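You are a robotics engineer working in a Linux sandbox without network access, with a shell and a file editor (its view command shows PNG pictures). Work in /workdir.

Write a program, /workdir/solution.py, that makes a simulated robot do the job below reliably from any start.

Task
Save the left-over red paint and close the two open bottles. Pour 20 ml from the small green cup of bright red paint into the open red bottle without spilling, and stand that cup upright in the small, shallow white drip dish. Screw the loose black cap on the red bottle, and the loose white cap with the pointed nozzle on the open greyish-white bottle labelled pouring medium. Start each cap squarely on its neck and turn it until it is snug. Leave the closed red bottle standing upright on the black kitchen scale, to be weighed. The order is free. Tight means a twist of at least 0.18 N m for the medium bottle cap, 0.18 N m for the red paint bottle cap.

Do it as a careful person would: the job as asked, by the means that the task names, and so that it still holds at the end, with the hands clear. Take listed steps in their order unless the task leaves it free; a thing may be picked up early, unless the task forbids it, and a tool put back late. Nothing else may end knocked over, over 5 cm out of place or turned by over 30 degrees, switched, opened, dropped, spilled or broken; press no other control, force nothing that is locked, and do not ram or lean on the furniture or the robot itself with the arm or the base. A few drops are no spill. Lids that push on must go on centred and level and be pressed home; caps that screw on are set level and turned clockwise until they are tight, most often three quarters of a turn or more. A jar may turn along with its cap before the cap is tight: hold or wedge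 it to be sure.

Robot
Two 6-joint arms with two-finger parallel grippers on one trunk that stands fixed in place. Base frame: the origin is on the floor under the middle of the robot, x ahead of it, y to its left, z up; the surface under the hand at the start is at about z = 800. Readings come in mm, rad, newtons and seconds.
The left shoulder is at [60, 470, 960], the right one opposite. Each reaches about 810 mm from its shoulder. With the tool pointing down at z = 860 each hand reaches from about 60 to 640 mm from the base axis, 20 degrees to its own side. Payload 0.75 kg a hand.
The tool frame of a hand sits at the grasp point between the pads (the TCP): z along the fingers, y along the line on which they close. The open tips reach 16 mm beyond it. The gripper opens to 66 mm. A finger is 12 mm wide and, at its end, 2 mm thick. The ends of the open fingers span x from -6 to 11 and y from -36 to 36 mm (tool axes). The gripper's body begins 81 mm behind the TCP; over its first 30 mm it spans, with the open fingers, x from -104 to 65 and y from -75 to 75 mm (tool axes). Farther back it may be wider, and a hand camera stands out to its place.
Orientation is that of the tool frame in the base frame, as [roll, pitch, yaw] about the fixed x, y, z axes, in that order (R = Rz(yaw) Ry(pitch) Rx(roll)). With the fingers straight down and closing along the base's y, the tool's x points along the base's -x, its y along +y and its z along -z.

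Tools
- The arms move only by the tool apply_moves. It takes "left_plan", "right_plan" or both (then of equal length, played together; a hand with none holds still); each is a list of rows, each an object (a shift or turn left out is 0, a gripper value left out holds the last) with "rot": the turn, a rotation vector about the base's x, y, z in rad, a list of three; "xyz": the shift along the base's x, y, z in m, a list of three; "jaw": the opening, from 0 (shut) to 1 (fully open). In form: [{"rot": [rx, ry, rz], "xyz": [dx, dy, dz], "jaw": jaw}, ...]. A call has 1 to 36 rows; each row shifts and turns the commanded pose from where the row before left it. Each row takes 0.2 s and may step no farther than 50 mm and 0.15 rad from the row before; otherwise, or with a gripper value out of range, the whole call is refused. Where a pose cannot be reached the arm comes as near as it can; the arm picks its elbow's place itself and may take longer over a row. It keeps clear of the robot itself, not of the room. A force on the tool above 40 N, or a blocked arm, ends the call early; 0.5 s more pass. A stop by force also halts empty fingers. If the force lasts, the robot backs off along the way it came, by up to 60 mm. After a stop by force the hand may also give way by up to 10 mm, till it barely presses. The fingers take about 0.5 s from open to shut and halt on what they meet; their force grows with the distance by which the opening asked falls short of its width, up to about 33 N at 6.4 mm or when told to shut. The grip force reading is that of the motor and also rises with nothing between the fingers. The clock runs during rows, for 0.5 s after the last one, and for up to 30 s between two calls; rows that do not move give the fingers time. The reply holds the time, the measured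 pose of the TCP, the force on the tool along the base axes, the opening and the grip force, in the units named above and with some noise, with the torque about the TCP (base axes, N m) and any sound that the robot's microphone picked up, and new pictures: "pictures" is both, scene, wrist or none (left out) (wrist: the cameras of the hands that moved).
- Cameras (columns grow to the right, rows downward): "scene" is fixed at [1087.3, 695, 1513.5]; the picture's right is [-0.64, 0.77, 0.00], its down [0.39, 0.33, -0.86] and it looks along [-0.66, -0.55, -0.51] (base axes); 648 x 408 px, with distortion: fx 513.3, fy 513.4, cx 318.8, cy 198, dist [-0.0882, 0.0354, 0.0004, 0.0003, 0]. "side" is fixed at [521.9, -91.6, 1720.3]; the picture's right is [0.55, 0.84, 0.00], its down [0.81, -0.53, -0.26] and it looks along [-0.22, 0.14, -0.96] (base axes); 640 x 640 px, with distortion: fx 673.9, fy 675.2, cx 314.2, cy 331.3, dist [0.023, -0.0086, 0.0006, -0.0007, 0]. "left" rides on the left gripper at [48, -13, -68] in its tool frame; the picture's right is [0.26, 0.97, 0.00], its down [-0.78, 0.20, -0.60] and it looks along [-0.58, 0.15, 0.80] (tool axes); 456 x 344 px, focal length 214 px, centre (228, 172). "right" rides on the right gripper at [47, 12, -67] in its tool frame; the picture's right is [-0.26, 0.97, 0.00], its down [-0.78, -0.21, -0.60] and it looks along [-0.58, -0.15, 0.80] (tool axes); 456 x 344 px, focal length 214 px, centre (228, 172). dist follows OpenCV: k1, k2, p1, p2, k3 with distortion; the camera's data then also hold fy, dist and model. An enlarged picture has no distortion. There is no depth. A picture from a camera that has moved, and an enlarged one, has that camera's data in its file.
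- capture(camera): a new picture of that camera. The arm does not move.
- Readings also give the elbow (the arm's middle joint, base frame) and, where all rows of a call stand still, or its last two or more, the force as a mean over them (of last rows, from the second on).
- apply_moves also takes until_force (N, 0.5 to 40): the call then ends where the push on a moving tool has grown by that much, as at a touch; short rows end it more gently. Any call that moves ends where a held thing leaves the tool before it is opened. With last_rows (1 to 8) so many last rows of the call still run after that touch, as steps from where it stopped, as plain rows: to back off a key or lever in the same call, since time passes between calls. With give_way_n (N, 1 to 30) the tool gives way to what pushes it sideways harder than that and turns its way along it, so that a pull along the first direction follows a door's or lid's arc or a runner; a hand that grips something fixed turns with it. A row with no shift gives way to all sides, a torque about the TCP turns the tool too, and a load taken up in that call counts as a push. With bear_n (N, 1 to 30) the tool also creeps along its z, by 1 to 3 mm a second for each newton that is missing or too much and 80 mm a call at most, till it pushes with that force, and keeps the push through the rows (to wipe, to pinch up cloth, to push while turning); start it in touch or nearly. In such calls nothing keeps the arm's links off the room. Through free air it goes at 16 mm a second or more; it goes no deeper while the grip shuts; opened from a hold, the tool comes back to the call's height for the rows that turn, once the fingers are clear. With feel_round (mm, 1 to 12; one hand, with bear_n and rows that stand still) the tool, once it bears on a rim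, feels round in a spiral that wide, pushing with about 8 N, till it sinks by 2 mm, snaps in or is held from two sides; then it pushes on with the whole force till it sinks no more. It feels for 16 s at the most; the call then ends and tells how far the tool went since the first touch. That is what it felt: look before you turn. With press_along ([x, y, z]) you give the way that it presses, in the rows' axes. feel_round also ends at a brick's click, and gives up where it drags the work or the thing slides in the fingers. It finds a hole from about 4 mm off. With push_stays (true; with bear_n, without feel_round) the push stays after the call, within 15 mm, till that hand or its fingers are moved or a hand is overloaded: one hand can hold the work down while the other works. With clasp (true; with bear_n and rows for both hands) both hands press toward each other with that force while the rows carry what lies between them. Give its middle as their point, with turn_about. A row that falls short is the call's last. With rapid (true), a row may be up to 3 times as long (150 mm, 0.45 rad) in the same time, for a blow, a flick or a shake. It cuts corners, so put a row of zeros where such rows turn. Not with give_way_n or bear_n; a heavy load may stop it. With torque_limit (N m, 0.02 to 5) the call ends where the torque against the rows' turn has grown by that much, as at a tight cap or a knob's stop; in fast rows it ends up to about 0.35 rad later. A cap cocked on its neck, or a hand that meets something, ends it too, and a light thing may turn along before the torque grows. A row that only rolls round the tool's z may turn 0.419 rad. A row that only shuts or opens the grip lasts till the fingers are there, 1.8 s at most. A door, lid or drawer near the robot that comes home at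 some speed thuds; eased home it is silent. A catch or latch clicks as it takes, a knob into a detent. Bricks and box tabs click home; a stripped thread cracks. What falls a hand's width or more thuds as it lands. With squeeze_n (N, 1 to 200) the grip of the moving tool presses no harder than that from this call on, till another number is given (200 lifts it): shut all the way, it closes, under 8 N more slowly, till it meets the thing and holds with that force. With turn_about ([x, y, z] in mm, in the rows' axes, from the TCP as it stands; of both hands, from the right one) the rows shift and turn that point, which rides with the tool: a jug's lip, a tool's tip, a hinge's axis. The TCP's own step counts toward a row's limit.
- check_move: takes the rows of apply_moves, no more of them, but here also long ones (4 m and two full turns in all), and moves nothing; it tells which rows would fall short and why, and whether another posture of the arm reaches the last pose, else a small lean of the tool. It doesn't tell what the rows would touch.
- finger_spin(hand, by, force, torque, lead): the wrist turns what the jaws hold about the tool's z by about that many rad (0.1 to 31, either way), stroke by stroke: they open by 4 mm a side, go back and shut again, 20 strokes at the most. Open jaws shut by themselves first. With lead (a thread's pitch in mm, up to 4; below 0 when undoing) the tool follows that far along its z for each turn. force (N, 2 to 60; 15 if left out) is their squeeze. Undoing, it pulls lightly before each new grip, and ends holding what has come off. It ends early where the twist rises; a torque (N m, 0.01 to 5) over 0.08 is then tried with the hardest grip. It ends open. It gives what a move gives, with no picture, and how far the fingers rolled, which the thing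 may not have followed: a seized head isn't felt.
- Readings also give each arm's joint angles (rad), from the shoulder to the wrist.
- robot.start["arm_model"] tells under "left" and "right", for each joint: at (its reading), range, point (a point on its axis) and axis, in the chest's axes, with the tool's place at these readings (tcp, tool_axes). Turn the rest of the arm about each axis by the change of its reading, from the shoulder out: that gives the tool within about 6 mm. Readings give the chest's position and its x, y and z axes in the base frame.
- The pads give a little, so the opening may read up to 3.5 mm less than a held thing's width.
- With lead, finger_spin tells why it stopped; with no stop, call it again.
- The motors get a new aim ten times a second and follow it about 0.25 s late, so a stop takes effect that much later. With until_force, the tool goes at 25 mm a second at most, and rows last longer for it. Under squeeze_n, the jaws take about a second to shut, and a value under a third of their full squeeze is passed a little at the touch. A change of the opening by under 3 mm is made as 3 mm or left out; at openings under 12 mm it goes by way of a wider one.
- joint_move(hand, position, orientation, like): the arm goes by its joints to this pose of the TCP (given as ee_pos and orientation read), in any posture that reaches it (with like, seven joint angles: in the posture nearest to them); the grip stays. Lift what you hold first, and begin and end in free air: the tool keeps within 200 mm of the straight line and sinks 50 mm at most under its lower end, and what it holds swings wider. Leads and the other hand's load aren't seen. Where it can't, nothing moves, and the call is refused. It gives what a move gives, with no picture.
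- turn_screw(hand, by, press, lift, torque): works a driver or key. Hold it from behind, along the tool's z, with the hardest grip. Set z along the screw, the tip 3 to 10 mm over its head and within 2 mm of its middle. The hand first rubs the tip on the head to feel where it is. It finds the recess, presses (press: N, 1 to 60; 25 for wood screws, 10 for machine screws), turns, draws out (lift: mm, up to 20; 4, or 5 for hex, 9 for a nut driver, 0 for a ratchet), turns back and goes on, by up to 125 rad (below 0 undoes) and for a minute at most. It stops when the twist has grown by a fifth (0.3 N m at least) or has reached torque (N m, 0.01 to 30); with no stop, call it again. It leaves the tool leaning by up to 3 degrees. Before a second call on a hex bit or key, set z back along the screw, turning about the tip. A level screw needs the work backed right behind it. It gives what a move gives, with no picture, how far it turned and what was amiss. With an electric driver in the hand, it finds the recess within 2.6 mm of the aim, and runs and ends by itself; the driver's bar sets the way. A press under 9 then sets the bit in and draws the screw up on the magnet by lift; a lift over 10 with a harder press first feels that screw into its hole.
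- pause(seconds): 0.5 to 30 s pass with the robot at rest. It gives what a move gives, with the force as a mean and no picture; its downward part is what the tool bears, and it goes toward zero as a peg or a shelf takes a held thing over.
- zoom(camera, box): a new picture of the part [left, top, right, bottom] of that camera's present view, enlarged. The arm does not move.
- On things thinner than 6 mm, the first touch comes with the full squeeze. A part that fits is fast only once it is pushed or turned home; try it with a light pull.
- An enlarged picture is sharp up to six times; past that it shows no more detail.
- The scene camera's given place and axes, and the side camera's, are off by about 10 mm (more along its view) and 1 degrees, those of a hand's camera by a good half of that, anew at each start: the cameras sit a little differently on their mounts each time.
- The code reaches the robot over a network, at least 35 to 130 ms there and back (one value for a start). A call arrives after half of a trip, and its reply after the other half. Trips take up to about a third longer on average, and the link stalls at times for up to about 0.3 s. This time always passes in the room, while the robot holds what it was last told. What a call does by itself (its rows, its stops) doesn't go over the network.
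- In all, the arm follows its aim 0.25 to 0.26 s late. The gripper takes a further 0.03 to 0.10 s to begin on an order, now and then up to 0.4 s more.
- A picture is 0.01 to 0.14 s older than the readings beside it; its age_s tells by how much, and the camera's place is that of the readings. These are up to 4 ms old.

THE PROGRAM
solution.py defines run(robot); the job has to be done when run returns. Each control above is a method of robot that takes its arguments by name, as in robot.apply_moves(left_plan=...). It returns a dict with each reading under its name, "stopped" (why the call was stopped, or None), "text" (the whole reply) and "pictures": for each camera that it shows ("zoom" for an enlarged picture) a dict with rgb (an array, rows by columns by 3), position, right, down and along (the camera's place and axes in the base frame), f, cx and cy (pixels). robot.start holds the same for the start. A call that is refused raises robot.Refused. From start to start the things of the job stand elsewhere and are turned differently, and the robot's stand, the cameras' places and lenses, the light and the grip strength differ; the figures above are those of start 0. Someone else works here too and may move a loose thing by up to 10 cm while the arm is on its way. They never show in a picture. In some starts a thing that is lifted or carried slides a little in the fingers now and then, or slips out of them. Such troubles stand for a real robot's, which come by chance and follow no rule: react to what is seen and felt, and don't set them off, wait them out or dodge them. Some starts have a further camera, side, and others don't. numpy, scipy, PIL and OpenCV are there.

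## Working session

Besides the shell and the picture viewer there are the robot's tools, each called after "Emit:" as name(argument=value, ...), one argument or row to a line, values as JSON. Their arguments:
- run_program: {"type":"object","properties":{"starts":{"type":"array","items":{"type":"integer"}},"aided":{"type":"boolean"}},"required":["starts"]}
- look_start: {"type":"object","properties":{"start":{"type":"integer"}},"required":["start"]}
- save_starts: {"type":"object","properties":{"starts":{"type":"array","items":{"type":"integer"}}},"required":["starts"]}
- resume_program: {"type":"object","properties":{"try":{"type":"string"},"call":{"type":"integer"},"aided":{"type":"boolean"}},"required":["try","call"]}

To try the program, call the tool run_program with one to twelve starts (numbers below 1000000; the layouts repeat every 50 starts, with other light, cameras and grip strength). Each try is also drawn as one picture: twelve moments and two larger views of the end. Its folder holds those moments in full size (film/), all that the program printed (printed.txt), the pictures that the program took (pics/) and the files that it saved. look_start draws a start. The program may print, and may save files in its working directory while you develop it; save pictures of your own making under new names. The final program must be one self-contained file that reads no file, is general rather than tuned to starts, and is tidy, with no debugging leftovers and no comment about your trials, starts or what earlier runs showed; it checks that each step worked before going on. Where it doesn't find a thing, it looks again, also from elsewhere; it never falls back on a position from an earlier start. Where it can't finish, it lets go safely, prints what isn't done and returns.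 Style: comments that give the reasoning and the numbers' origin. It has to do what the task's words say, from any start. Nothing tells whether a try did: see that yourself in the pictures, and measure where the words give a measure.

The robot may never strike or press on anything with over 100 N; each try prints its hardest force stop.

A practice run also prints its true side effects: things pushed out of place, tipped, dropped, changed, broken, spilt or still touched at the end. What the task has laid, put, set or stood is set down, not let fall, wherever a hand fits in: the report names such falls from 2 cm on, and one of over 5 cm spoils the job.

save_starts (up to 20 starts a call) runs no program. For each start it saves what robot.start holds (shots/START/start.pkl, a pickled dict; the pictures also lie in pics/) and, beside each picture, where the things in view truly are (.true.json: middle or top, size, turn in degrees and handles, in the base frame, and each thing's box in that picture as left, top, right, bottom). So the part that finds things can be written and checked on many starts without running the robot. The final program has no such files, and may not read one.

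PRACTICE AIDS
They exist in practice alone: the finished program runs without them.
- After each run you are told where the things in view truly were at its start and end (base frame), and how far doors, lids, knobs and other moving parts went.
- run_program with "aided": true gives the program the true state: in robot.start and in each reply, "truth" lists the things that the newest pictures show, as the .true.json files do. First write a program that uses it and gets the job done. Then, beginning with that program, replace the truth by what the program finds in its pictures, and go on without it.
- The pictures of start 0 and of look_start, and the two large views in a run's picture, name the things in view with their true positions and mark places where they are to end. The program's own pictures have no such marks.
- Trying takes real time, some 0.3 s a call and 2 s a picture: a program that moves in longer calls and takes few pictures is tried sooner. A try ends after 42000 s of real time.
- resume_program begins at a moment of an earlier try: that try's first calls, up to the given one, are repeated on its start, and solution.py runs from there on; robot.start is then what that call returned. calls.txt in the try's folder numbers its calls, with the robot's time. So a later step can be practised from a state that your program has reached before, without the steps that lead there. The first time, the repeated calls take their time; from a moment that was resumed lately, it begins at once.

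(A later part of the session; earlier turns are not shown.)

```bash
cd /workdir/dev/src; cat 00_head.py 10_geom.py 20_table.py 30_arm.py
```

```text
from collections import namedtuple
from functools import partial
from itertools import count, product

import cv2
import numpy as np
from scipy.ndimage import maximum_filter, maximum_filter1d
from scipy.optimize import least_squares
from scipy.sparse.csgraph import dijkstra
from scipy.spatial.transform import Rotation

TABLE_Z = 800.0
OPEN = 66.0  # the fingers' widest opening (mm)
UP = np.array([0.0, 0.0, 1.0])


class Trouble(Exception):
    """A step did not work; the text says how that showed."""


# ---------------------------------------------------------------- geometry

def turn(rotvec):
    return cv2.Rodrigues(np.asarray(rotvec, float))[0]


def rotvec(matrix):
    return Rotation.from_matrix(matrix).as_rotvec()


def rot_y(a):
    c, s = np.cos(a), np.sin(a)
    return np.array([[c, 0, s], [0, 1, 0], [-s, 0, c]])


def rot_z(a):
    c, s = np.cos(a), np.sin(a)
    return np.array([[c, -s, 0], [s, c, 0], [0, 0, 1]])


def norm(v):
    return np.linalg.norm(v, axis=-1)


def unit(v):
    return v / norm(v)[..., None]


def wrap(a):
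    return (a + np.pi) % (2 * np.pi) - np.pi


def bearing(v):
    return np.arctan2(v[1], v[0])


def heading(a):
    return np.array([np.cos(a), np.sin(a), 0.0])


def jacobian(f, x, step=1e-5):
    """f(x) and its derivatives, which lie along the last axis."""
    y = f(x)
    return y, np.stack([(f(x + d) - y) / step for d in np.eye(len(x)) * step], -1)


class Pose:
    """A place p (mm) and axes R (as columns)."""

    def __init__(self, p, R=np.eye(3)):
        self.p, self.R = np.array(p, float), np.array(R, float)

    def __mul__(self, other):
        return Pose(self.at(other.p), self.R @ other.R)

    def at(self, local):
        return np.asarray(local, float) @ self.R.T + self.p

    def inverse(self):
        return Pose(-self.R.T @ self.p, self.R.T)

    def shifted(self, d):
        return Pose(self.p + d, self.R)

    def plus(self, x):
        """Shifted by x[:3] and turned about its own place by x[3:]."""
        return Pose(self.p + x[:3], turn(x[3:]) @ self.R)

    def minus(self, other):
        return np.r_[self.p - other.p, rotvec(self.R @ other.R.T)]

    def turned_about(self, point, rotation):
        return Pose(point + rotation @ (self.p - point), rotation @ self.R)

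    @property
    def axis(self):
        return self.R[:, 2]


class View:
    """A picture, freed of distortion, and the pose of its camera."""

    def __init__(self, picture):
        u, _, vt = np.linalg.svd(np.transpose([picture[k] for k in ("right", "down", "along")]))
        self.pose = Pose(picture["position"], u @ vt)
        # The given centre counts from the picture's corner, arrays from the first pixel's middle.
        self.f, self.centre = picture["f"], np.array([picture["cx"], picture["cy"]]) - 0.5
        self.K = np.array([[self.f, 0, self.centre[0]], [0, self.f, self.centre[1]], [0, 0, 1]])
        self.rgb = np.ascontiguousarray(picture["rgb"])
        if picture.get("dist") is not None:
            lens = self.K.copy()
            lens[1, 1] = picture.get("fy", self.f)
            self.rgb = cv2.undistort(self.rgb, lens, np.array(picture["dist"], float), None, self.K)
        self.size = np.array(self.rgb.shape[1::-1])

    def pixels(self, points):
        d = (np.asarray(points, float) - self.pose.p) @ self.pose.R
        return d[..., :2] / np.maximum(d[..., 2:], 1e-3) * self.f + self.centre

    def rays(self, pixels):
        flat = (np.asarray(pixels, float) - self.centre) / self.f
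        return np.concatenate([flat, np.ones_like(flat[..., :1])], -1) @ self.pose.R.T

    def on_level(self, pixels, z):
        rays = self.rays(pixels)
        return self.pose.p + rays * (z - self.pose.p[2]) / rays[..., 2:]

    def inside(self, pixels, margin=2):
        return ((pixels >= margin) & (pixels <= self.size - 1 - margin)).all(-1)

    def level_to_pixels(self, corner, step):
        """Homography from a level grid (columns along y, rows along x) to the picture."""
        return self.K @ self.pose.R.T @ np.transpose([[0, step, 0], [step, 0, 0], corner - self.pose.p])


def sample(image, pixels):
    """Bilinear values of an image at an array of pixels of any shape."""
    flat = pixels.reshape(-1, 2).astype(np.float32)
    rows = np.resize(flat, (len(flat) // 1024 + 1, 1024, 2))
    values = cv2.remap(image, rows, None, cv2.INTER_LINEAR, borderMode=cv2.BORDER_REPLICATE)
    return values.reshape((-1,) + image.shape[2:])[:len(flat)].reshape(pixels.shape[:-1] + image.shape[2:])


# ---------------------------------------------------------------- the table top as a map

class TableMap:
    """The paint marks on the table, seen from above. Any picture that shows some of them can be
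    matched to it, which gives that camera's true pose to about half a millimetre."""

    CORNER = np.array([150.0, -620.0, TABLE_Z])  # the map covers all that the hands can reach
    SIZE = np.array([720, 1240])

    def __init__(self, views):
        self.source = views[0].pose
        self.layers = {step: (np.zeros((*self.SIZE // step, 3), np.float32),
                              np.zeros(self.SIZE // step, np.float32)) for step in (1, 2)}
        for view in views:
            self.add(view)

    def add(self, view):
        """Fills what the map still lacks from a picture whose pose is right."""
        for step, (marks, known) in self.layers.items():
            new, valid = self.flatten(view, step)
            gap = valid > known
            marks[gap], known[gap] = new[gap], 1

    def flatten(self, view, step):
        """The picture laid on the table, as local contrast in brightness and two hues; logarithms
        make that the same for any exposure, colour cast and soft shadow."""
        rgb = view.rgb.astype(np.float32)
        grey = rgb.mean(2)
        rays = view.rays(np.stack(np.meshgrid(*map(np.arange, view.size)), -1))
        steep = -rays[..., 2] / norm(rays)
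        grain = (view.pose.p[2] - TABLE_Z) / view.f / np.maximum(steep, 0.01) ** 2  # mm a pixel
        # The table is pale: dark or strongly coloured pixels are the robot and the things on it.
        good = (grey > 0.45 * np.percentile(grey, 85)) & (rgb.min(2) > 0.5 * rgb.max(2))
        good = cv2.erode((good & (steep > 0.35) & (grain < 5)).astype(np.uint8), np.ones((5, 5)), borderValue=0)
        warp = view.level_to_pixels(self.CORNER, step)
        size, flags = tuple(self.SIZE[::-1] // step), cv2.INTER_LINEAR | cv2.WARP_INVERSE_MAP
        valid = cv2.warpPerspective(good * 255, warp, size, flags=flags) > 250
        valid &= np.add.outer(warp[2, 1] * np.arange(size[1]), warp[2, 0] * np.arange(size[0])) + warp[2, 2] > 0
        marks = np.zeros((*valid.shape, 3), np.float32)
        if valid.any():
            rgb = cv2.GaussianBlur(rgb, None, max(0.3, 0.5 * step / np.median(grain[good > 0])))
            x, y, w, h = cv2.boundingRect(valid.astype(np.uint8))
            part = np.s_[y:y + h, x:x + w]
            log = np.log(cv2.warpPerspective(rgb, warp, size, flags=flags)[part] + 8)
            ok = valid[part].astype(np.float32)
            tones = np.stack([0.7 * log.mean(2), log[..., 0] - log[..., 1], log[..., 2] - log[..., 1]], -1)

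            def blurred(mm):
                weight = np.maximum(cv2.GaussianBlur(ok, None, mm / step), 1e-3)
                return cv2.GaussianBlur(tones * ok[..., None], None, mm / step) / weight[..., None]

            # The marks are 2 to 10 mm wide and differ by some 3 % from what lies around them.
            marks[part] = np.tanh((blurred(1 + step / 2) - blurred(4 + 2 * step)) / 0.03) * ok[..., None]
        return marks, valid.astype(np.float32)

    def match(self, view, step, half, reach):
        """Patches of the picture, where they lie in the map, and how sharply each is fixed."""
        marks, valid = self.flatten(view, step)
        chart, known = self.layers[step]
        h, r = half // step, reach // step
        usable = (cv2.blur(valid, (2 * h + 1,) * 2) > 0.6) & (cv2.blur(known, (2 * h + 1,) * 2) > 0.3)
        seen, found, sharpness = [], [], []
        for i, j in np.argwhere(usable[h + r:-h - r:h, h + r:-h - r:h]) * h + h + r:
            score = cv2.matchTemplate(chart[i - h - r:i + h + r + 1, j - h - r:j + h + r + 1],
                                      marks[i - h:i + h + 1, j - h:j + h + 1], cv2.TM_CCORR_NORMED)
            a, b = np.unravel_index(score.argmax(), score.shape)
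            if score[a, b] < 0.3 or min(a, b) == 0 or max(a, b) == 2 * r:
                continue
            w = score[a - 1:a + 2, b - 1:b + 2].astype(float)
            mixed = (w[0, 2] + w[2, 0] - w[0, 0] - w[2, 2]) / 4
            curve = np.array([[2 * w[1, 1] - w[0, 1] - w[2, 1], mixed], [mixed, 2 * w[1, 1] - w[1, 0] - w[1, 2]]])
            values, vectors = np.linalg.eigh(curve)
            if values[0] <= 0:
                continue
            fraction = np.linalg.solve(curve, np.array([w[2, 1] - w[0, 1], w[1, 2] - w[1, 0]]) / 2)
            seen.append(self.CORNER + step * np.array([i, j, 0]))
            found.append(seen[-1] + step * np.r_[np.clip(fraction, -1, 1) + [a - r, b - r], 0])
            # A patch on a straight line is fixed across the line only; the peak's shape tells.
            sharpness.append((vectors * np.sqrt(60 * values / (1.02 - w[1, 1]))).T / step)
        return np.array(seen), np.array(found), np.array(sharpness)

    @staticmethod
    def slide(pose, points):
        """How points of the table move there, as a function of a change of their camera's pose."""
        rays = (points - pose.p) @ pose.R

        def moved(x):
            camera = pose.plus(x)
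            turned = rays @ camera.R.T
            return (camera.p + turned * (TABLE_Z - camera.p[2]) / turned[:, 2:] - points)[:, :2]
        return jacobian(moved, np.zeros(6))[1]

    def locate(self, view, doubt):
        """Corrects view.pose, which may be off by about doubt (mm, rad). Returns the normal matrix
        of the fit and how it depends on the pose of the map's own camera, or None."""
        guess, prior = view.pose, np.diag(1 / np.repeat(doubt, 3))
        stages = [(2, 24, 56), (2, 24, 14)] if doubt[0] > 4 else [(2, 24, 10)]
        for step, half, reach in stages + [(1, 18, 4)]:
            seen, found, sharpness = self.match(view, step, half, reach)
            if len(seen) < 15:
                view.pose = guess
                return None
            J, miss, off = self.slide(view.pose, seen), (found - seen)[:, :2], view.pose.minus(guess)
            x = self.consensus(J, miss, prior, off) if step == 2 else np.zeros(6)
            for _ in range(10):
                left = miss - J @ x
                if step == 1:
                    left = np.einsum("nij,nj->ni", sharpness, left)
                weight = sharpness / (1 + (norm(left) / 2) ** 2)[:, None, None]
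                A = (weight @ J).reshape(-1, 6)
                b = np.einsum("nij,nj->ni", weight, miss).ravel()
                x = np.linalg.solve(A.T @ A + prior ** 2, A.T @ b - prior ** 2 @ off)
            view.pose = view.pose.plus(x)
        view.support = (norm(left) < 2).sum()
        if view.support < max(25, 0.3 * len(seen)):
            view.pose = guess
            return None
        return A.T @ A, A.T @ (weight @ self.slide(self.source, found)).reshape(-1, 6)

    @staticmethod
    def consensus(J, miss, prior, off):
        """The change of pose that most matches agree on, tried from triples of them."""
        def solved(k):
            A = J[k].reshape(-1, 6)
            return np.linalg.solve(A.T @ A + prior ** 2, A.T @ miss[k].ravel() - prior ** 2 @ off)

        def votes(x):
            return np.exp(-norm(miss - J @ x) ** 2 / 18).sum() - 0.2 * norm(prior @ (off + x)) ** 2
        return max(map(solved, np.random.default_rng(0).integers(len(J), size=(300, 3))), key=votes)


# ---------------------------------------------------------------- the arms

def tool_axes(azimuth, tilt=0.0, roll=0.0):
    """Fingers down, then tilted toward the azimuth; at roll 0 the camera trails behind and below."""
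    return rot_z(azimuth) @ rot_y(np.pi - tilt) @ rot_z(roll)


class Kinematics:
    """Waist, shoulder, elbow, forearm roll, wrist pitch and wrist roll, with the lengths and
    ranges that the robot reports (its third joint is a dummy)."""

    def __init__(self, start, name):
        model = start["arm_model"][name]
        points = np.array(model["point"]) + start["chest position"]
        self.side = 1 if name == "left" else -1
        self.shoulder = points[1]
        upper = points[3] - points[1]
        self.upper, self.fore = norm(upper), norm(points[5] - points[3])
        self.hand = norm(np.add(model["tcp"], start["chest position"]) - points[5])
        outward = heading(-self.side * model["at"][0])
        self.crook = np.arctan2(upper @ outward, upper[2]) - model["at"][1]  # the upper arm is L-shaped
        self.low, self.high = np.delete(model["range"], 2, axis=0).T

    def links(self, q):
        """The elbow, the wrist and the tool's pose."""
        waist = rot_z(-self.side * q[0])
        elbow = self.shoulder + waist @ rot_y(q[1] + self.crook)[:, 2] * self.upper
        fore = waist @ rot_y(q[1] + q[2])
        wrist = elbow + fore[:, 2] * self.fore
        R = fore @ rot_z(-self.side * q[3]) @ rot_y(q[4]) @ rot_z(-self.side * q[5])
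        return elbow, wrist, Pose(wrist + R[:, 2] * self.hand, R)

    def forward(self, q):
        return self.links(q)[2]

    def jacobian(self, q):
        here = self.forward(q)
        return jacobian(lambda x: self.forward(x).minus(here), q)[1]

    def inverse(self, pose, like=None, slack=0.0):
        """Joint angles for the pose, elbow up and nearest to like, or None. The wrist keeps slack
        (mm) of its reach in hand, and the joints 0.1 rad of their ranges for their offsets."""
        w = pose.p - pose.axis * self.hand - self.shoulder
        if not 150 < norm(w) < self.upper + self.fore - 1 - slack:
            return None
        bend = np.arccos((w @ w - self.upper ** 2 - self.fore ** 2) / (2 * self.upper * self.fore))
        lean = np.arctan2(norm(w[:2]), w[2]) - np.arctan2(self.fore * np.sin(bend),
                                                          self.upper + self.fore * np.cos(bend))
        M = (rot_z(bearing(w)) @ rot_y(lean + bend)).T @ pose.R
        like = np.zeros(6) if like is None else like
        options = [np.array([-self.side * bearing(w), lean - self.crook, bend + self.crook,
                             -self.side * np.arctan2(k * M[1, 2], k * M[0, 2]),
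                             k * np.arccos(np.clip(M[2, 2], -1, 1)),
                             -self.side * np.arctan2(k * M[2, 1], -k * M[2, 0])]) for k in (1, -1)]
        q = min(options, key=lambda q: abs(q[3] - like[3]))
        if abs(q[4]) < 0.3:
            q = self.calmed(pose, q, like[3], 0.04 if slack else 0.1)
        return q if q is not None and (q > self.low + 0.1).all() and (q < self.high - 0.1).all() else None

    def trace(self, poses, like=None, slack=0.0):
< truncated lines 335-372 >
...ces(self, points):
        """How far points are from the fingers, and how far from the rest of the arm."""
        def box(outside):
            return norm(np.maximum(outside, 0)) + np.minimum(outside.max(-1), 0)

        def rod(a, b, radius):
            along = np.clip((points - a) @ (b - a) / ((b - a) @ (b - a)), 0, 1)
            return norm(points - a - along[..., None] * (b - a)) - radius
        local = (points - self.tool.p) @ self.tool.R
        x, y, z = np.moveaxis(local, -1, 0)
        back = np.clip(16 - z, 0, 68)  # the fingers grow wider and thicker from their tips backward
        fingers = box(np.stack([np.maximum(-3 - 0.36 * back - x, x - 8.5 - 0.28 * back),
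                                np.maximum(self.gap / 2 - abs(y), abs(y) - self.gap / 2 - 2.5 - 0.4 * back),
                                abs(z + 29) - 45], -1))
        rest = [box(np.maximum(low - local, local - high)) for low, high in self.BOXES]
        return fingers, np.min(rest + [rod(self.wrist, self.elbow, 40), rod(self.elbow, self.shoulder, 60)], 0)

    def hides(self, points, eye):
        """Whether the arm is in the way from points to an eye, which may be the hand's own."""
        far = norm(eye - points) - 30
        steps = np.r_[0:60:2.5, 60:200:10, 200:far.max(initial=0):25][:, None]
        fingers, rest = self.distances(points + steps[..., None] * unit(eye - points))
        return ((np.minimum(fingers, rest) < np.maximum(1, steps / 80 - 1)) & (steps < far)).any(0)

    def points(self):
        """Points on the hand and the forearm, for the other arm to keep away from."""
        fingers = [(x, side * (self.gap / 2 + 3 + 0.4 * back), 16 - back) for side in (-1, 1)
                   for back in range(0, 80, 15) for x in (-3 - 0.36 * back, 8.5 + 0.28 * back)]
        forearm = np.linspace(self.wrist, self.elbow, 10)[:, None] + 35 * np.r_[np.eye(3), -np.eye(3)]
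        return np.r_[self.tool.at(self.SKIN), self.tool.at(fingers), forearm.reshape(-1, 3)]


class Calibration:
    """Where a hand and its camera truly are, given the motors' readings. The unknowns are an offset
    for each joint, a sag with the lever of the weight for four of them, and the camera's seat."""

    # Spreads of the unknowns: the wrist's joints carry most of the stated 2 to 6 degrees, the
    # camera's seat is off by some 7 mm and half a degree.
    SPREAD = np.r_[0.015, 0.015, 0.02, 0.05, 0.04, 0.05, [0.01] * 4, [7.0] * 3, [0.007] * 3]
    # What such a model leaves unexplained in one picture's pose (mm, rad).
    SLACK = np.repeat([0.5, 0.002], 3)

    def __init__(self, kinematics, mount):
        self.kin, self.mount = kinematics, mount
        self.x = np.zeros(16)
        self.sightings = []  # (joint readings, located camera pose, weight matrix)
        self.local = np.zeros(6)  # what the model leaves over at the newest sighting, as joint angles

    def error(self, q, x=None):
        x = self.x if x is None else x
        upper, fore = np.sin(q[1] + self.kin.crook), np.sin(q[1] + q[2])
        ahead = (rot_y(q[1] + q[2]) @ rot_z(q[3]) @ rot_y(q[4]))[:, 2]
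        pitch = fore * np.cos(q[3]) * np.cos(q[4]) + np.cos(q[1] + q[2]) * np.sin(q[4])
        levers = [upper + 0.6 * fore + 0.1 * ahead[0], fore + 0.2 * ahead[0],
                  -fore * np.sin(q[3]) * np.sin(q[4]), pitch]
        return x[:6] + np.r_[0, x[6:10] * levers, 0] + self.local

    def seat(self, x=None):
        return self.mount.plus((self.x if x is None else x)[10:])

    def camera(self, q, x=None):
        return self.kin.forward(q + self.error(q, x)) * self.seat(x)

    def add(self, q, pose, normal):
        # Neighbouring patches overlap, so a fit is about three times less sure than it seems.
        spread = 9 * np.linalg.inv(normal + 1e-6 * np.eye(6)) + np.diag(self.SLACK ** 2)
        self.sightings.append((q, pose, np.linalg.cholesky(np.linalg.inv(spread)).T))

    def misfit(self, x, shifts=None):
        rows = [x / self.SPREAD]
        for k, (q, pose, weight) in enumerate(self.sightings):
            e = weight @ (self.camera(q, x).minus(pose) - (0 if shifts is None else shifts[k]))
            rows.append(e / (1 + e @ e / 25) ** 0.25)  # one bad fit must not bend the whole model
        return np.concatenate(rows)

    def refit(self):
        self.local = np.zeros(6)
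        self.x = least_squares(self.misfit, self.x, x_scale=self.SPREAD, max_nfev=6).x

    def anchor(self, q, pose, normal):
        """Makes the model agree with one located picture, for the moves near by."""
        self.local = np.zeros(6)
        true = q + self.error(q)
        J = jacobian(lambda a: (self.kin.forward(a) * self.seat()).minus(pose), true)
        self.local = -np.linalg.solve(J[1].T @ normal @ J[1] / 9 + np.eye(6) / 0.004 ** 2, J[1].T @ normal @ J[0] / 9)


class Arm:
    """Moves one hand to true poses, through the calibration and against the joints' friction."""

    # How far (rad) each joint's command ends up ahead of the joint, after a move down and after a move
    # up its range; measured by stepping the joints to and fro. See also lifting_lag.
    LAGS = np.array([[-3, 0, 0, -1, -5, -4], [2, -2, 0, 1, 4, 3]]) / 1000

    def __init__(self, link, name):
        start = link.robot.start
        self.link, self.name = link, name
        self.kin = Kinematics(start, name)
        self.cal = Calibration(self.kin, self.read_pose().inverse() * View(start["pictures"][name]).pose)
        self.command = self.read_joints()  # the joint angles of the commanded pose
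        self.lags = self.LAGS.copy()
        self.load = None  # the thing in the fingers
        self.barred = []  # joint angles to which the robot would not go
        # In front of its shoulder, above everything and out of the fixed cameras' way.
        self.parking = self.kin.inverse(Pose(self.kin.shoulder + [240, 0, 170], tool_axes(0)))

    def reading(self, what):
        return self.link.readings[f"{self.name}_{what}"]

    def read_pose(self):
        return Pose(self.reading("ee_pos"), Rotation.from_euler("xyz", self.reading("orientation")).as_matrix())

    def read_joints(self, pose=None):
        """The joint readings come in steps of 1.5 mrad; the tool's pose is finer and refines them."""
        q = np.delete(self.reading("joint angles"), 2)
        weight = 1 / np.repeat([0.1, 0.0004], 3)
        J = self.kin.jacobian(q) * weight[:, None]
        miss = (pose or self.read_pose()).minus(self.kin.forward(q)) * weight
        return q + np.linalg.solve(J.T @ J + np.eye(6) / 0.002 ** 2, J.T @ miss)

    @property
    def joints(self):
        q = self.read_joints()
        return q + self.cal.error(q)

    @property
    def pose(self):
        return self.kin.forward(self.joints)

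    @property
    def gap(self):
        return self.reading("finger_gap")

    def roll(self, angle):
        """The change of joint angles that rolls the tool clockwise, as seen from behind it."""
        return np.r_[np.zeros(5), -self.kin.side * angle]

    @property
    def rolled(self):
        """How far clockwise the wrist is from the middle of its range."""
        return self.joints @ self.roll(1)

    @property
    def posture(self):
        return Posture(self.kin, self.joints, self.gap)

    def send(self, rows, **options):
        for k in range(0, len(rows), 36):
            stopped = self.link.call("apply_moves", **{f"{self.name}_plan": rows[k:k + 36]}, **options)["stopped"]
            if stopped:
                self.command = self.read_joints()  # a stop leaves the command where the arm is
                raise Trouble(f"the {self.name} arm was {stopped}")
        # Friction leaves a joint 0.06 rad behind at most. More means that the robot has kept the arm
        # clear of itself, and has let the command stay there.
        if abs(self.command - self.read_joints()).max() > 0.09:
            self.barred.append(self.command)
            self.command = self.read_joints()
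            raise Trouble(f"the {self.name} arm fell short of its aim")

    def reset(self, q):
        """Goes to joint angles by an absolute pose. Rows are only steps, so from here on the
        commanded pose is known."""
        pose = self.kin.forward(q)
        self.link.call("joint_move", hand=self.name, position=list(pose.p), like=list(np.insert(q, 2, 0)),
                       orientation=list(Rotation.from_matrix(pose.R).as_euler("xyz")))
        self.command = q

    def bear(self, newtons, angle=0.0, **options):
        """Pushes down with a force while the tool rolls clockwise by an angle; returns why the robot
        ended that early, or None. The robot shifts its command for this, so that is only known
        roughly until the next reset or relax."""
        rows = 36 if angle else 12
        plan = [{"rot": list(self.read_pose().axis * angle / rows)}] * rows
        reply = self.link.call("apply_moves", **{f"{self.name}_plan": plan}, bear_n=newtons,
                               press_along=list(-UP), **options)
        q = self.read_joints()
        self.command = q + self.lags.mean(0) + self.lifting_lag(q) / 2
        return reply["stopped"]

    def relax(self):
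        """Takes off whatever push a bearing has left, without moving the tool."""
        self.reset(self.command)

    def play(self, commands, rest=1):
        """Commands joint angles, one set a row, or several rows where the step is too long for one."""
        rows = []
        for command in commands:
            for parts in count(1):
                poses = [self.kin.forward(q) for q in np.linspace(self.command, command, parts + 1)]
                steps = np.array([b.minus(a) for a, b in zip(poses, poses[1:])])
                if norm(steps[:, :3]).max() < 49 and norm(steps[:, 3:]).max() < 0.148 and (
                        abs(command - self.command).max() < parts):
                    break
            rows += [{"xyz": list(step[:3] / 1000), "rot": list(step[3:])} for step in steps]
            self.command = command
        self.send(rows + [{"xyz": [0, 0, 0]}] * rest)

    def lifting_lag(self, q):
        """Where the shoulder or the elbow lifts the arm, it trails in proportion to the weight's lever."""
        elbow, wrist, _ = self.kin.links(q)
        return np.array([0, -9.4e-5 * norm((wrist - self.kin.shoulder)[:2]), -5e-5 * norm((wrist - elbow)[:2]), 0, 0, 0])

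    def follow(self, path, rest=1):
        """Goes through true joint angles. Each joint's command is put ahead by the lag that it last
        had in that direction. The lags are bounded, and with them the push on what is in the way."""
        anchor = q = self.read_joints()
        way, lead, commands = np.full(6, -1), self.command - q, []
        for goal in path:
            goal = goal - self.cal.error(goal - self.cal.error(q))
            moving = abs(goal - anchor) > 0.0012
            way, anchor = np.where(moving, goal > anchor, way), np.where(moving, goal, anchor)
            lead = np.where(moving, self.lags[way, range(6)] + (way == 0) * self.lifting_lag(goal), lead)
            commands.append(goal + lead)
        self.play(commands, rest)
        q = self.read_joints()
        lags = np.clip(self.command - q - (way == 0) * self.lifting_lag(q), -0.025, 0.025)
        self.lags[way[way >= 0], way >= 0] = lags[way >= 0]

    @staticmethod
    def eased(steps):
        """Fractions of a way that start and end gently and at no time exceed 1 / steps a row."""
        ramp = np.arange(1, 4) / 4
        speeds = np.r_[ramp, np.ones(max(0, int(np.ceil(steps)) - 3)), ramp[::-1]] if steps > 1 else np.ones(1)
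        return np.cumsum(speeds) / speeds.sum()

    def between(self, start, goal, t):
        """The pose at the share t of a straight way. The tool turns with the arm's plane, which
        spares the wrist; what is upright at both ends stays upright."""
        def plane(p):
            return rot_z(bearing(p - self.kin.shoulder))
        first, p = plane(start.p).T @ start.R, start.p + t * (goal.p - start.p)
        return Pose(p, plane(p) @ turn(t * rotvec(plane(goal.p).T @ goal.R @ first.T)) @ first)

    def straight(self, start, goal, speed, like):
        """Joint angles along a straight line at speed (mm/s), or None if it leaves the arm's reach."""
        way = goal.minus(start)
        steps = self.eased(max(norm(way[:3]), 250 * norm(way[3:])) / (0.2 * speed))
        return self.kin.trace([self.between(start, goal, t) for t in steps], like)

    def line(self, goal, speed=120):
        path = self.straight(self.pose, goal, speed, self.joints)
        if path is None:
            raise Trouble(f"the {self.name} arm can't reach {goal.p.round()}")
        self.follow(path)

    def swing(self, goal, speed=200):
        """Goes to joint angles along a straight line in joint space."""
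        q = self.joints
        poses = [self.kin.forward(q + t * (goal - q)) for t in np.linspace(0, 1, 9)]
        steps = np.array([b.minus(a) for a, b in zip(poses, poses[1:])])
        length = 8 * max(norm(steps[:, :3]).max(), 290 * norm(steps[:, 3:]).max())
        self.follow([q + t * (goal - q) for t in self.eased(length / (0.2 * speed))])

    def settle(self, goal, within=0.7, point=(0, 0, 0), height=None, tries=6):
        """Takes out what friction has left, for a point given in the tool's frame: to within so many
        mm, or those of height up and down. The shoulder and elbow move in jerks of a millimetre or
        two, so the last bit is left to the light joints at the cost of a few tenths of a degree."""
        allowed, offset = np.array([within, within, height or within]), Pose(point)
        weight = np.r_[within / allowed / 0.3, [1 / 0.005] * 3]
        for _ in range(tries):
            q = self.joints
            here = self.kin.forward(q) * offset
            miss = (goal * offset).minus(here)
            if norm(miss[:3] / allowed) < 1 and norm(miss[3:]) < 0.017 * max(1, within):
                break
            J = jacobian(lambda x: (self.kin.forward(x) * offset).minus(here), q)[1] * weight[:, None]
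            best = None
            for held, jerk in (([1, 2], 0), ([1], 3), ([], 8)):
                damping = np.full(6, 1 / 0.05)
                damping[held] = 1e6
                dq = np.linalg.solve(J.T @ J + np.diag(damping ** 2), J.T @ (miss * weight))
                cost = norm(J @ dq - miss * weight) ** 2 + jerk
                if best is None or cost < best[0]:
                    best = cost, dq
            self.follow([q + best[1]], rest=2)

    def go(self, goal, speed=120, **tolerance):
        self.line(goal, speed)
        self.settle(goal, **tolerance)
        if norm(self.pose.p - goal.p) > 10:
            raise Trouble(f"something holds the {self.name} hand back")

    def jaws(self, gap, squeeze=200):
        """Opens to gap (mm) or, at 0, shuts with a force of squeeze (N)."""
        self.send([{"jaw": float(gap) / OPEN}] + [{"xyz": [0, 0, 0]}] * 3, squeeze_n=squeeze)
```

```bash
cd /workdir/dev/src; sed -n 58,100p 30_arm.py; cat 40_link.py 50_shape.py 55_things.py
```

```text
        return q if q is not None and (q > self.low + 0.1).all() and (q < self.high - 0.1).all() else None

    def trace(self, poses, like=None, slack=0.0):
        """Joint angles for poses in a row, or None if one is out of reach or a joint would jump."""
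        path = []
        for pose in poses:
            q = self.inverse(pose, like, slack)
            if q is None or like is not None and abs(q - like).max() > 1:
                return None
            path.append(q)
            like = q
        return path

    def calmed(self, pose, q, roll, lean):
        """With the wrist nearly straight, the least lean to the side would spin the forearm. This
        keeps its roll, at the price of a lean of the tool (rad, at most)."""
        change = q[3] - roll
        q = np.r_[q[:3], roll, q[4] * np.cos(change), wrap(q[5] + change)]
        weight, keep = 1 / np.repeat([0.05, 0.01], 3), np.diag([0, 0, 0, 1 / 0.05 ** 2, 0, 0])
        for _ in range(3):
            J = self.jacobian(q) * weight[:, None]
            q = q + np.linalg.solve(J.T @ J + keep, J.T @ (pose.minus(self.forward(q)) * weight) - keep @ (q - roll))
        miss = pose.minus(self.forward(q))
        return q if norm(miss[:3]) < 0.3 and norm(miss[3:]) < lean else None


class Posture:
    """The room that an arm takes up at given joint angles and opening."""

    # The hand behind its fingers, as boxes (low and high corner, tool frame) measured on pictures of
    # it: the fingers' rail, the camera, the motor with the block on its stalk, and the wrist.
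    BOXES = np.array([[(-21, -76, -99), (21, 76, -73)], [(15, -28, -96), (66, 28, -69)],
                      [(-116, -26, -139), (20, 26, -96)], [(-30, -30, -230), (30, 30, -133)]], float)
    SKIN = np.concatenate([np.stack(np.meshgrid(*[np.linspace(a, b, int((b - a) / 25) + 2) for a, b in zip(*box)]),
                                    -1).reshape(-1, 3) for box in BOXES])

    def __init__(self, kinematics, q, gap):
        self.shoulder, self.gap = kinematics.shoulder, gap
        self.elbow, self.wrist, self.tool = kinematics.links(q)

    def distances(self, points):
        """How far points are from the fingers, and how far from the rest of the arm."""
        def box(outside):
# ---------------------------------------------------------------- the robot and its cameras

def survey_joints(arm):
    """Postures high above everything, looking at the table from different sides so that each joint's
    offset shows. They are given for the left hand (place, tilt, roll) and mirrored for the right."""
    for (x, y, z), tilt, roll in [((330, 250, 1070), -0.35, 0.0), ((360, 90, 1070), 0.0, 1.3),
                                  ((540, 130, 1080), 0.6, -2.5), ((400, 30, 1100), 0.9, -2.7)]:
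        place = np.array([x, y * arm.kin.side, z])
        yield arm.kin.inverse(Pose(place, tool_axes(bearing(place - arm.kin.shoulder), tilt, roll * arm.kin.side)))


class Link:
    """The robot's controls, with the newest readings kept."""

    def __init__(self, robot):
        self.robot, self.readings = robot, dict(robot.start)

    def call(self, control, **arguments):
        reply = getattr(self.robot, control)(**arguments)
        self.readings.update(reply)
        return reply


class Eyes:
    """Pictures with true camera poses, all in one frame that agrees with the arms."""

    def __init__(self, link, arms):
        self.link, self.arms = link, arms
        pictures = link.robot.start["pictures"]
        self.lens = {name: View(picture) for name, picture in pictures.items()}
        self.fixed = {name: self.lens[name].pose for name in ("side", "scene") if name in pictures}
        # The brightest large areas in each camera's picture are the table's pale cloth and paper.
        self.white = {name: np.percentile(view.rgb.mean(2), 85) for name, view in self.lens.items()}
        self.table, self.ready = None, False

    def camera_pose(self, name):
        return self.fixed[name] if name in self.fixed else self.arms[name].cal.camera(self.arms[name].read_joints())

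    def take(self, name, box=None):
        if box is None:
            view = View(self.link.call("capture", camera=name)["pictures"][name])
        else:
            view = View(self.link.call("zoom", camera=name, box=[int(round(b)) for b in box])["pictures"]["zoom"])
        view.name, view.postures = name, [arm.posture for arm in self.arms.values()]
        view.white = self.white[name]
        if name in self.fixed:
            view.pose = self.fixed[name]
        else:
            arm = self.arms[name]
            view.joints = arm.read_joints(view.pose * arm.cal.mount.inverse())
            view.pose = arm.cal.camera(view.joints)
        return view

    def close_up(self, name, point, radius):
        """An enlarged picture of the ball of that radius about a point, or None if out of view."""
        lens = self.lens[name]
        lens.pose = self.camera_pose(name)
        depth = (point - lens.pose.p) @ lens.pose.axis
        middle = lens.pixels(point)
        if depth < 20 or not lens.inside(middle):
            return None
        # Past six times an enlargement shows nothing more.
        half = np.clip(lens.f * radius / depth / lens.size.min(), 1 / 12, 0.5) * lens.size
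        middle = np.clip(middle, half, lens.size - half)
        return self.take(name, np.r_[middle - half, middle + half])

    def quarters(self, name):
        w, h = self.lens[name].size / 2
        return [self.take(name, (x, y, x + w, y + h)) for x in (0, w) for y in (0, h)]

    def look(self, arm):
        """A hand's picture; where it shows enough of the table, it also improves the calibration."""
        view = self.take(arm.name)
        fit = self.table.locate(view, (2, 0.01))
        if fit:
            arm.cal.anchor(view.joints, view.pose, fit[0])
            view.pose = arm.cal.camera(view.joints)
        return view

    def overview(self):
        return [view for name in self.fixed for view in self.quarters(name)]

    def survey(self):
        """Maps the table from a fixed camera, then finds that camera's true pose and both arms'
        errors together, from hand pictures in different postures."""
        source = next(iter(self.fixed))
        for arm in self.arms.values():
            arm.reset(arm.parking)
        tiles = self.quarters(source)
        self.table = TableMap(tiles)
        views, leans = {name: [] for name in self.arms}, {name: [] for name in self.arms}
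        for name, arm in self.arms.items():
            for q in survey_joints(arm):
                arm.swing(q)
                view = self.take(name)
                fit = self.table.locate(view, (12, 0.05))
                if fit:
                    arm.cal.add(view.joints, view.pose, fit[0])
                    views[name].append(view)
                    leans[name].append(np.linalg.solve(fit[0] + 1e-6 * np.eye(6), fit[1]))
            arm.swing(arm.parking)
            if len(views[name]) < 2:
                raise Trouble(f"the {name} hand's camera doesn't recognise the table")
        left, right = self.arms["left"].cal, self.arms["right"].cal
        spread = np.repeat([12, 0.017], 3)  # as stated for the fixed cameras

        def misfit(x):
            return np.r_[left.misfit(x[:16], np.array(leans["left"]) @ x[32:]),
                         right.misfit(x[16:32], np.array(leans["right"]) @ x[32:]), x[32:] / spread]
        x = least_squares(misfit, np.zeros(38), x_scale=np.r_[left.SPREAD, right.SPREAD, spread], max_nfev=20).x
        left.x, right.x = x[:16], x[16:32]
        self.fixed[source] = self.fixed[source].plus(x[32:])
        for tile in tiles:
            tile.pose = self.fixed[source]
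        self.table = TableMap(tiles)
        for name, arm in self.arms.items():
            arm.cal.sightings = []
            for view in views[name]:
                view.pose = arm.cal.camera(view.joints)
                fit = self.table.locate(view, (2, 0.01))
                if fit:
                    arm.cal.add(view.joints, view.pose, fit[0])
                    self.table.add(view)
            arm.cal.refit()
        for name in list(self.fixed)[1:]:
            view = self.take(name)
            if self.table.locate(view, (12, 0.02)):
                self.fixed[name] = view.pose
                tiles += self.quarters(name)
            else:
                del self.fixed[name]
        self.ready = True
        return tiles + views["left"] + views["right"]


# ---------------------------------------------------------------- shapes and their outlines

class Shape:
    """A thing about an upright axis, with its origin in the middle of its foot. The profile lists
    (radius, height) from the foot up; a radius may be a list for equal steps round the axis.
    Creases are the indices of those corners that show as a line also when seen face on."""

    ANGLES = np.arange(72) * 2 * np.pi / 72

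    def __init__(self, profile, creases):
        self.profile, self.creases = profile, creases
        corners = [(np.interp(self.ANGLES, np.arange(np.size(r)) * 2 * np.pi / np.size(r), np.atleast_1d(r),
                              period=2 * np.pi), z) for r, z in profile]
        rings, self.crease = [corners[0]], [0 in creases]
        for k, ((r0, z0), (r1, z1)) in enumerate(zip(corners, corners[1:]), 1):
            parts = int(abs(z1 - z0) / 2.5) + 1
            rings += [(r0 + t * (r1 - r0), z0 + t * (z1 - z0)) for t in np.arange(1, parts + 1) / parts]
            self.crease += [False] * (parts - 1) + [k in creases]
        self.radii, self.heights = np.array([r for r, _ in rings]), np.array([z for _, z in rings], float)
        self.mesh = np.stack([self.radii * np.cos(self.ANGLES), self.radii * np.sin(self.ANGLES),
                              self.heights[:, None] + 0 * self.radii], -1)
        self.height, self.radius = self.heights.max(), self.radii.max()
        # Points on the wall and across the top, some 12 mm apart, for keeping clear of it.
        rings = self.mesh[:, ::max(1, int(140 / self.radius))]
        lid = rings[-1] * np.array([[k, k, 1] for k in (0.25, 0.5, 0.75)])[:, None]
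        self.skin = np.r_[rings[:-2:3], rings[-2:], lid].reshape(-1, 3)

    def topped(self, cap, level):
        """This shape with a cap on it, whose foot is at that level."""
        below = [(r, z) for r, z in self.profile if z < level]
        below.append((np.interp(level, self.heights, self.radii[:, 0]), level))
        return Shape(below + [(r, z + level) for r, z in cap.profile], [k + len(below) for k in cap.creases])

    def depth(self, points):
        """How far points lie inside the side wall (below 0: outside); far out above or below."""
        z = points[..., 2]
        ring = np.interp(z, self.heights, np.arange(len(self.heights)))
        column = np.round(np.arctan2(points[..., 1], points[..., 0]) / self.ANGLES[1]).astype(int) % 72
        low = np.minimum(ring.astype(int), len(self.heights) - 2)
        radius = self.radii[low, column] + (ring - low) * (self.radii[low + 1, column] - self.radii[low, column])
        return np.minimum(radius - norm(points[..., :2]), np.minimum(z, self.height - z))

    def outline(self, eye):
        """The pieces of line that an eye at that place sees: their middles and their vectors."""
        around, along = np.roll(self.mesh, -1, 1) - self.mesh, np.diff(self.mesh, axis=0)
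        facing = (np.cross(around[:-1] + around[1:], along) * (eye - self.mesh[:-1])).sum(-1) > 0
        below = np.r_[np.full((1, 72), eye[2] < 0), facing]
        above = np.r_[facing, np.full((1, 72), eye[2] > self.height)]
        level = (below != above) | (below | above) & np.array(self.crease)[:, None]
        upright = (facing != np.roll(facing, 1, 1)) & (along[..., 2] > 0)
        points = np.r_[(self.mesh + around / 2)[level], (self.mesh[:-1] + along / 2)[upright]]
        vectors = np.r_[around[level], along[upright]]
        seen = ~self.hides(points, eye)
        return points[seen], vectors[seen]

    def hides(self, points, eye):
        steps = np.linspace(0, 1, 40)[1:, None, None] ** 1.5 * 1.1 * max(self.height, 2 * self.radius)
        return (self.depth(points + steps * unit(eye - points)) > 0.5).any(0)


def edge_strengths(view, points, vectors, offsets, grain):
    """How strong an edge the picture has across each piece of line, at offsets (mm) from it: from
    0 to 1, and about a half for a step of 6 %. Also gives the directions of those offsets."""
    across = unit(np.cross(vectors, points - view.pose.p))
    scale = view.f / np.median((points - view.pose.p) @ view.pose.axis)  # pixels a mm
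    blur = max(0.6 * grain * scale, 0.7)
    tones = np.log(cv2.GaussianBlur(view.rgb.astype(np.float32), None, blur) + 20)
    pixels = view.pixels(points[:, None] + offsets[:, None] * across[:, None])
    slope = np.gradient(sample(tones, pixels), offsets, axis=1)
    step = 2.5 * blur / scale * norm(slope) / np.sqrt(3)
    # Only the crests count, or the broad flanks of a strong edge would outweigh a faint one.
    crest = step / np.maximum(maximum_filter1d(step, 7, axis=1), 1e-6)
    return step / (step + 0.06) * crest ** 2 * view.inside(pixels), across


def fit_outline(shape, pose, views, spread, hidden):
    """Shifts and turns a shape, by up to twice the spread along and about its own axes, till its
    outline lies on the pictures' edges. hidden(points, view) tells what other things cover.
    Returns the pose and the mean strength of the edges under the outline."""
    guess, spread = pose, np.array(spread, float)
    free = spread > 0
    lever = np.repeat([1, max(shape.radius, shape.height / 2)], 3)
    reach = 2 * spread
    for _ in range(8):
        grain = max((reach * lever).max() / 10, 0.2)
        offsets = np.arange(-30, 31) * grain / 2
        strengths, moves, weights = [], [], []
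        for view in views:
            points, vectors = shape.outline(pose.inverse().at(view.pose.p))
            placed = pose.at(points)
            keep = ~hidden(placed, view)
            if keep.sum() < 10:
                continue
            strength, across = edge_strengths(view, placed[keep], vectors[keep] @ pose.R.T, offsets, grain)
            across = across @ pose.R
            strengths.append(strength)
            moves.append(np.c_[across, np.cross(points[keep], across)][:, free])
            weights.append(norm(np.cross(vectors[keep] @ pose.R.T, unit(placed[keep] - view.pose.p))))
        if not strengths:
            return guess, 0.0
        strengths, moves, weights = map(np.concatenate, (strengths, moves, weights))
        weights /= weights.sum()
        rows = np.arange(len(moves))
        off = (guess.inverse() * pose).minus(Pose([0, 0, 0]))[free]

        def score(x):
            at = np.clip(x @ moves.T / (grain / 2) + 30, 0, 59.999)
            low = at.astype(int)
            fits = (strengths[rows, low] * (low + 1 - at) + strengths[rows, low + 1] * (at - low)) @ weights
            return fits - 0.003 * (((x + off) / spread[free]) ** 2).sum(-1), fits
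        best, random = np.zeros(free.sum()), np.random.default_rng(0)
        for width in (1, 0.3, 0.1, 0.03):
            tries = np.r_[[best], best + width * reach[free] * random.uniform(-1, 1, (250 * free.sum(), free.sum()))]
            best = tries[score(tries)[0].argmax()]
        x = np.zeros(6)
        x[free] = best
        pose = pose * Pose(x[:3], turn(x[3:]))
        if grain <= 0.2:
            break
        reach = reach / 2.5
    return pose, score(best)[1]


def bottle_shape(radius, shoulder, neck, collar, height):
    """A round shoulder leads from the body to the neck, whose wall is 1.5 mm thick."""
    arc = np.linspace(0, 1.25, 5)
    dome = zip(radius - (radius - neck) * (1 - np.cos(arc)) / (1 - np.cos(arc[-1])),
               shoulder + (collar - shoulder) * np.sin(arc) / np.sin(arc[-1]))
    return Shape([(radius - 2, 0), (radius, 3), *dome, (neck, height), (neck - 1.5, height)], [7, 8])


def cup_shape():
    """A paper cone with a pinched spout along x and a rolled rim 2 mm thick."""
    rim = np.array([33.8, 32.1, 29.9, 27.6, 25.5, 24.7, 25.5, 26.3, 26.7, 26.9, 27.0, 27.1,
                    27.1, 27.1, 27.2, 27.2, 27.1, 27.0, 26.9, 26.8, 26.7, 26.6, 26.5, 26.4,
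                    26.1, 25.4, 24.5, 23.3, 22.0, 20.4, 18.7, 18.7, 20.7, 23.0, 26.3, 30.6])
    wall = [(22.1 + 5 * z / 52 + (rim - 26.7) * (z / 52) ** 1.3, z) for z in (0, 13, 26, 39, 52)]
    return Shape(wall + [(rim + 2.1, 52.6), (rim + 2.1, 53.4), (rim, 53.6)], [6, 7])


def slab_shape(length, width, corner, height):
    """A plate with rounded corners on a recessed foot, its length along x."""
    arc = np.linspace(0, np.pi / 2, 30)
    x, y = length / 2 - corner * (1 - np.cos(arc)), width / 2 - corner * (1 - np.sin(arc))
    x, y = np.r_[np.full(30, x[0]), x, np.linspace(x[-1], 0, 30)], np.r_[np.linspace(0, y[0], 30), y, np.full(30, y[-1])]
    radii = np.interp(np.arccos(abs(np.cos(Shape.ANGLES))), np.arctan2(y, x), np.hypot(x, y))
    return Shape([(radii - 14, 0), (radii, height - 4), (radii, height)], [2])


class Thing:
    """Something on the table: its shape, the kinds of colour that it shows, how high above its foot
    the fingertips go to grip it and with what force (N), and its pose once that is known."""

    def __init__(self, name, shape, tones, grip=None, squeeze=None):
        self.name, self.shape, self.tones, self.grip, self.squeeze = name, shape, tones, grip, squeeze
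        self.rest, self.home = None, None  # its pose when standing, and where the robot first took it from
        # The arm that holds it, its pose in that tool's frame and the opening with which it was gripped.
        self.carrier, self.held, self.width = None, None, None
        self.joined = False  # a cap that is on its bottle

    @property
    def pose(self):
        return self.carrier.pose * self.held if self.carrier else self.rest

    @pose.setter
    def pose(self, pose):
        if self.carrier:
            self.held = self.carrier.pose.inverse() * pose
        else:
            self.rest = pose

    @property
    def round(self):
        return np.ptp(self.shape.radii, axis=1).max() < 0.1

    @property
    def upright(self):
        """To within twice what the pictures can tell."""
        return self.pose.axis[2] > np.cos(0.08)

    def put_on(self, cap, level):
        """Makes a cap part of this bottle, its foot at that level. A neck that served as a grip is
        covered then, and the cap serves instead."""
        if self.grip > level - 5:
            self.grip = level + cap.grip
        self.shape = self.shape.topped(cap.shape, level)
        cap.rest, cap.carrier, cap.joined = None, None, True

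    def hides(self, points, eye):
        local = self.pose.inverse()
        return self.shape.hides(local.at(points), local.at(eye))


DISH_FLOOR = 4.0  # how far the cup stands above the table in the dish


def job_things():
    """The most striking come first. All sizes were measured on calibrated close-ups, in mm. The
    medium's body leaves only 3 mm a side between the open fingers, so it is taken by the neck;
    the paper cup is taken as lightly as will carry it."""
    return [
        Thing("scale", slab_shape(220, 170, 22, 18), ["dark"]),
        Thing("red bottle", bottle_shape(26.4, 117, 14.85, 138, 149.4), ["red", "dark"], 100, 28),
        Thing("cup", cup_shape(), ["red", "green"], 17, 8),
        Thing("black cap", Shape([(17.9, 0), (17.9, 15.4), (17.4, 15.9)], [2]), ["dark", "red"], 4, 15),
        Thing("medium bottle", bottle_shape(30.0, 121, 15.6, 144, 160), ["pale"], 146.5, 25),
        Thing("white cap", Shape([(18.7, 0), (18.7, 14.8), (18.1, 15.4), (7.7, 15.4), (4.2, 28.4), (2.4, 47.6)],
                                 [2, 3, 5]), ["pale"], 4, 15),
        Thing("dish", Shape([(26.6, 0), (27.7, 11), (26.4, 11)], [1]), ["pale"]),
    ]
```

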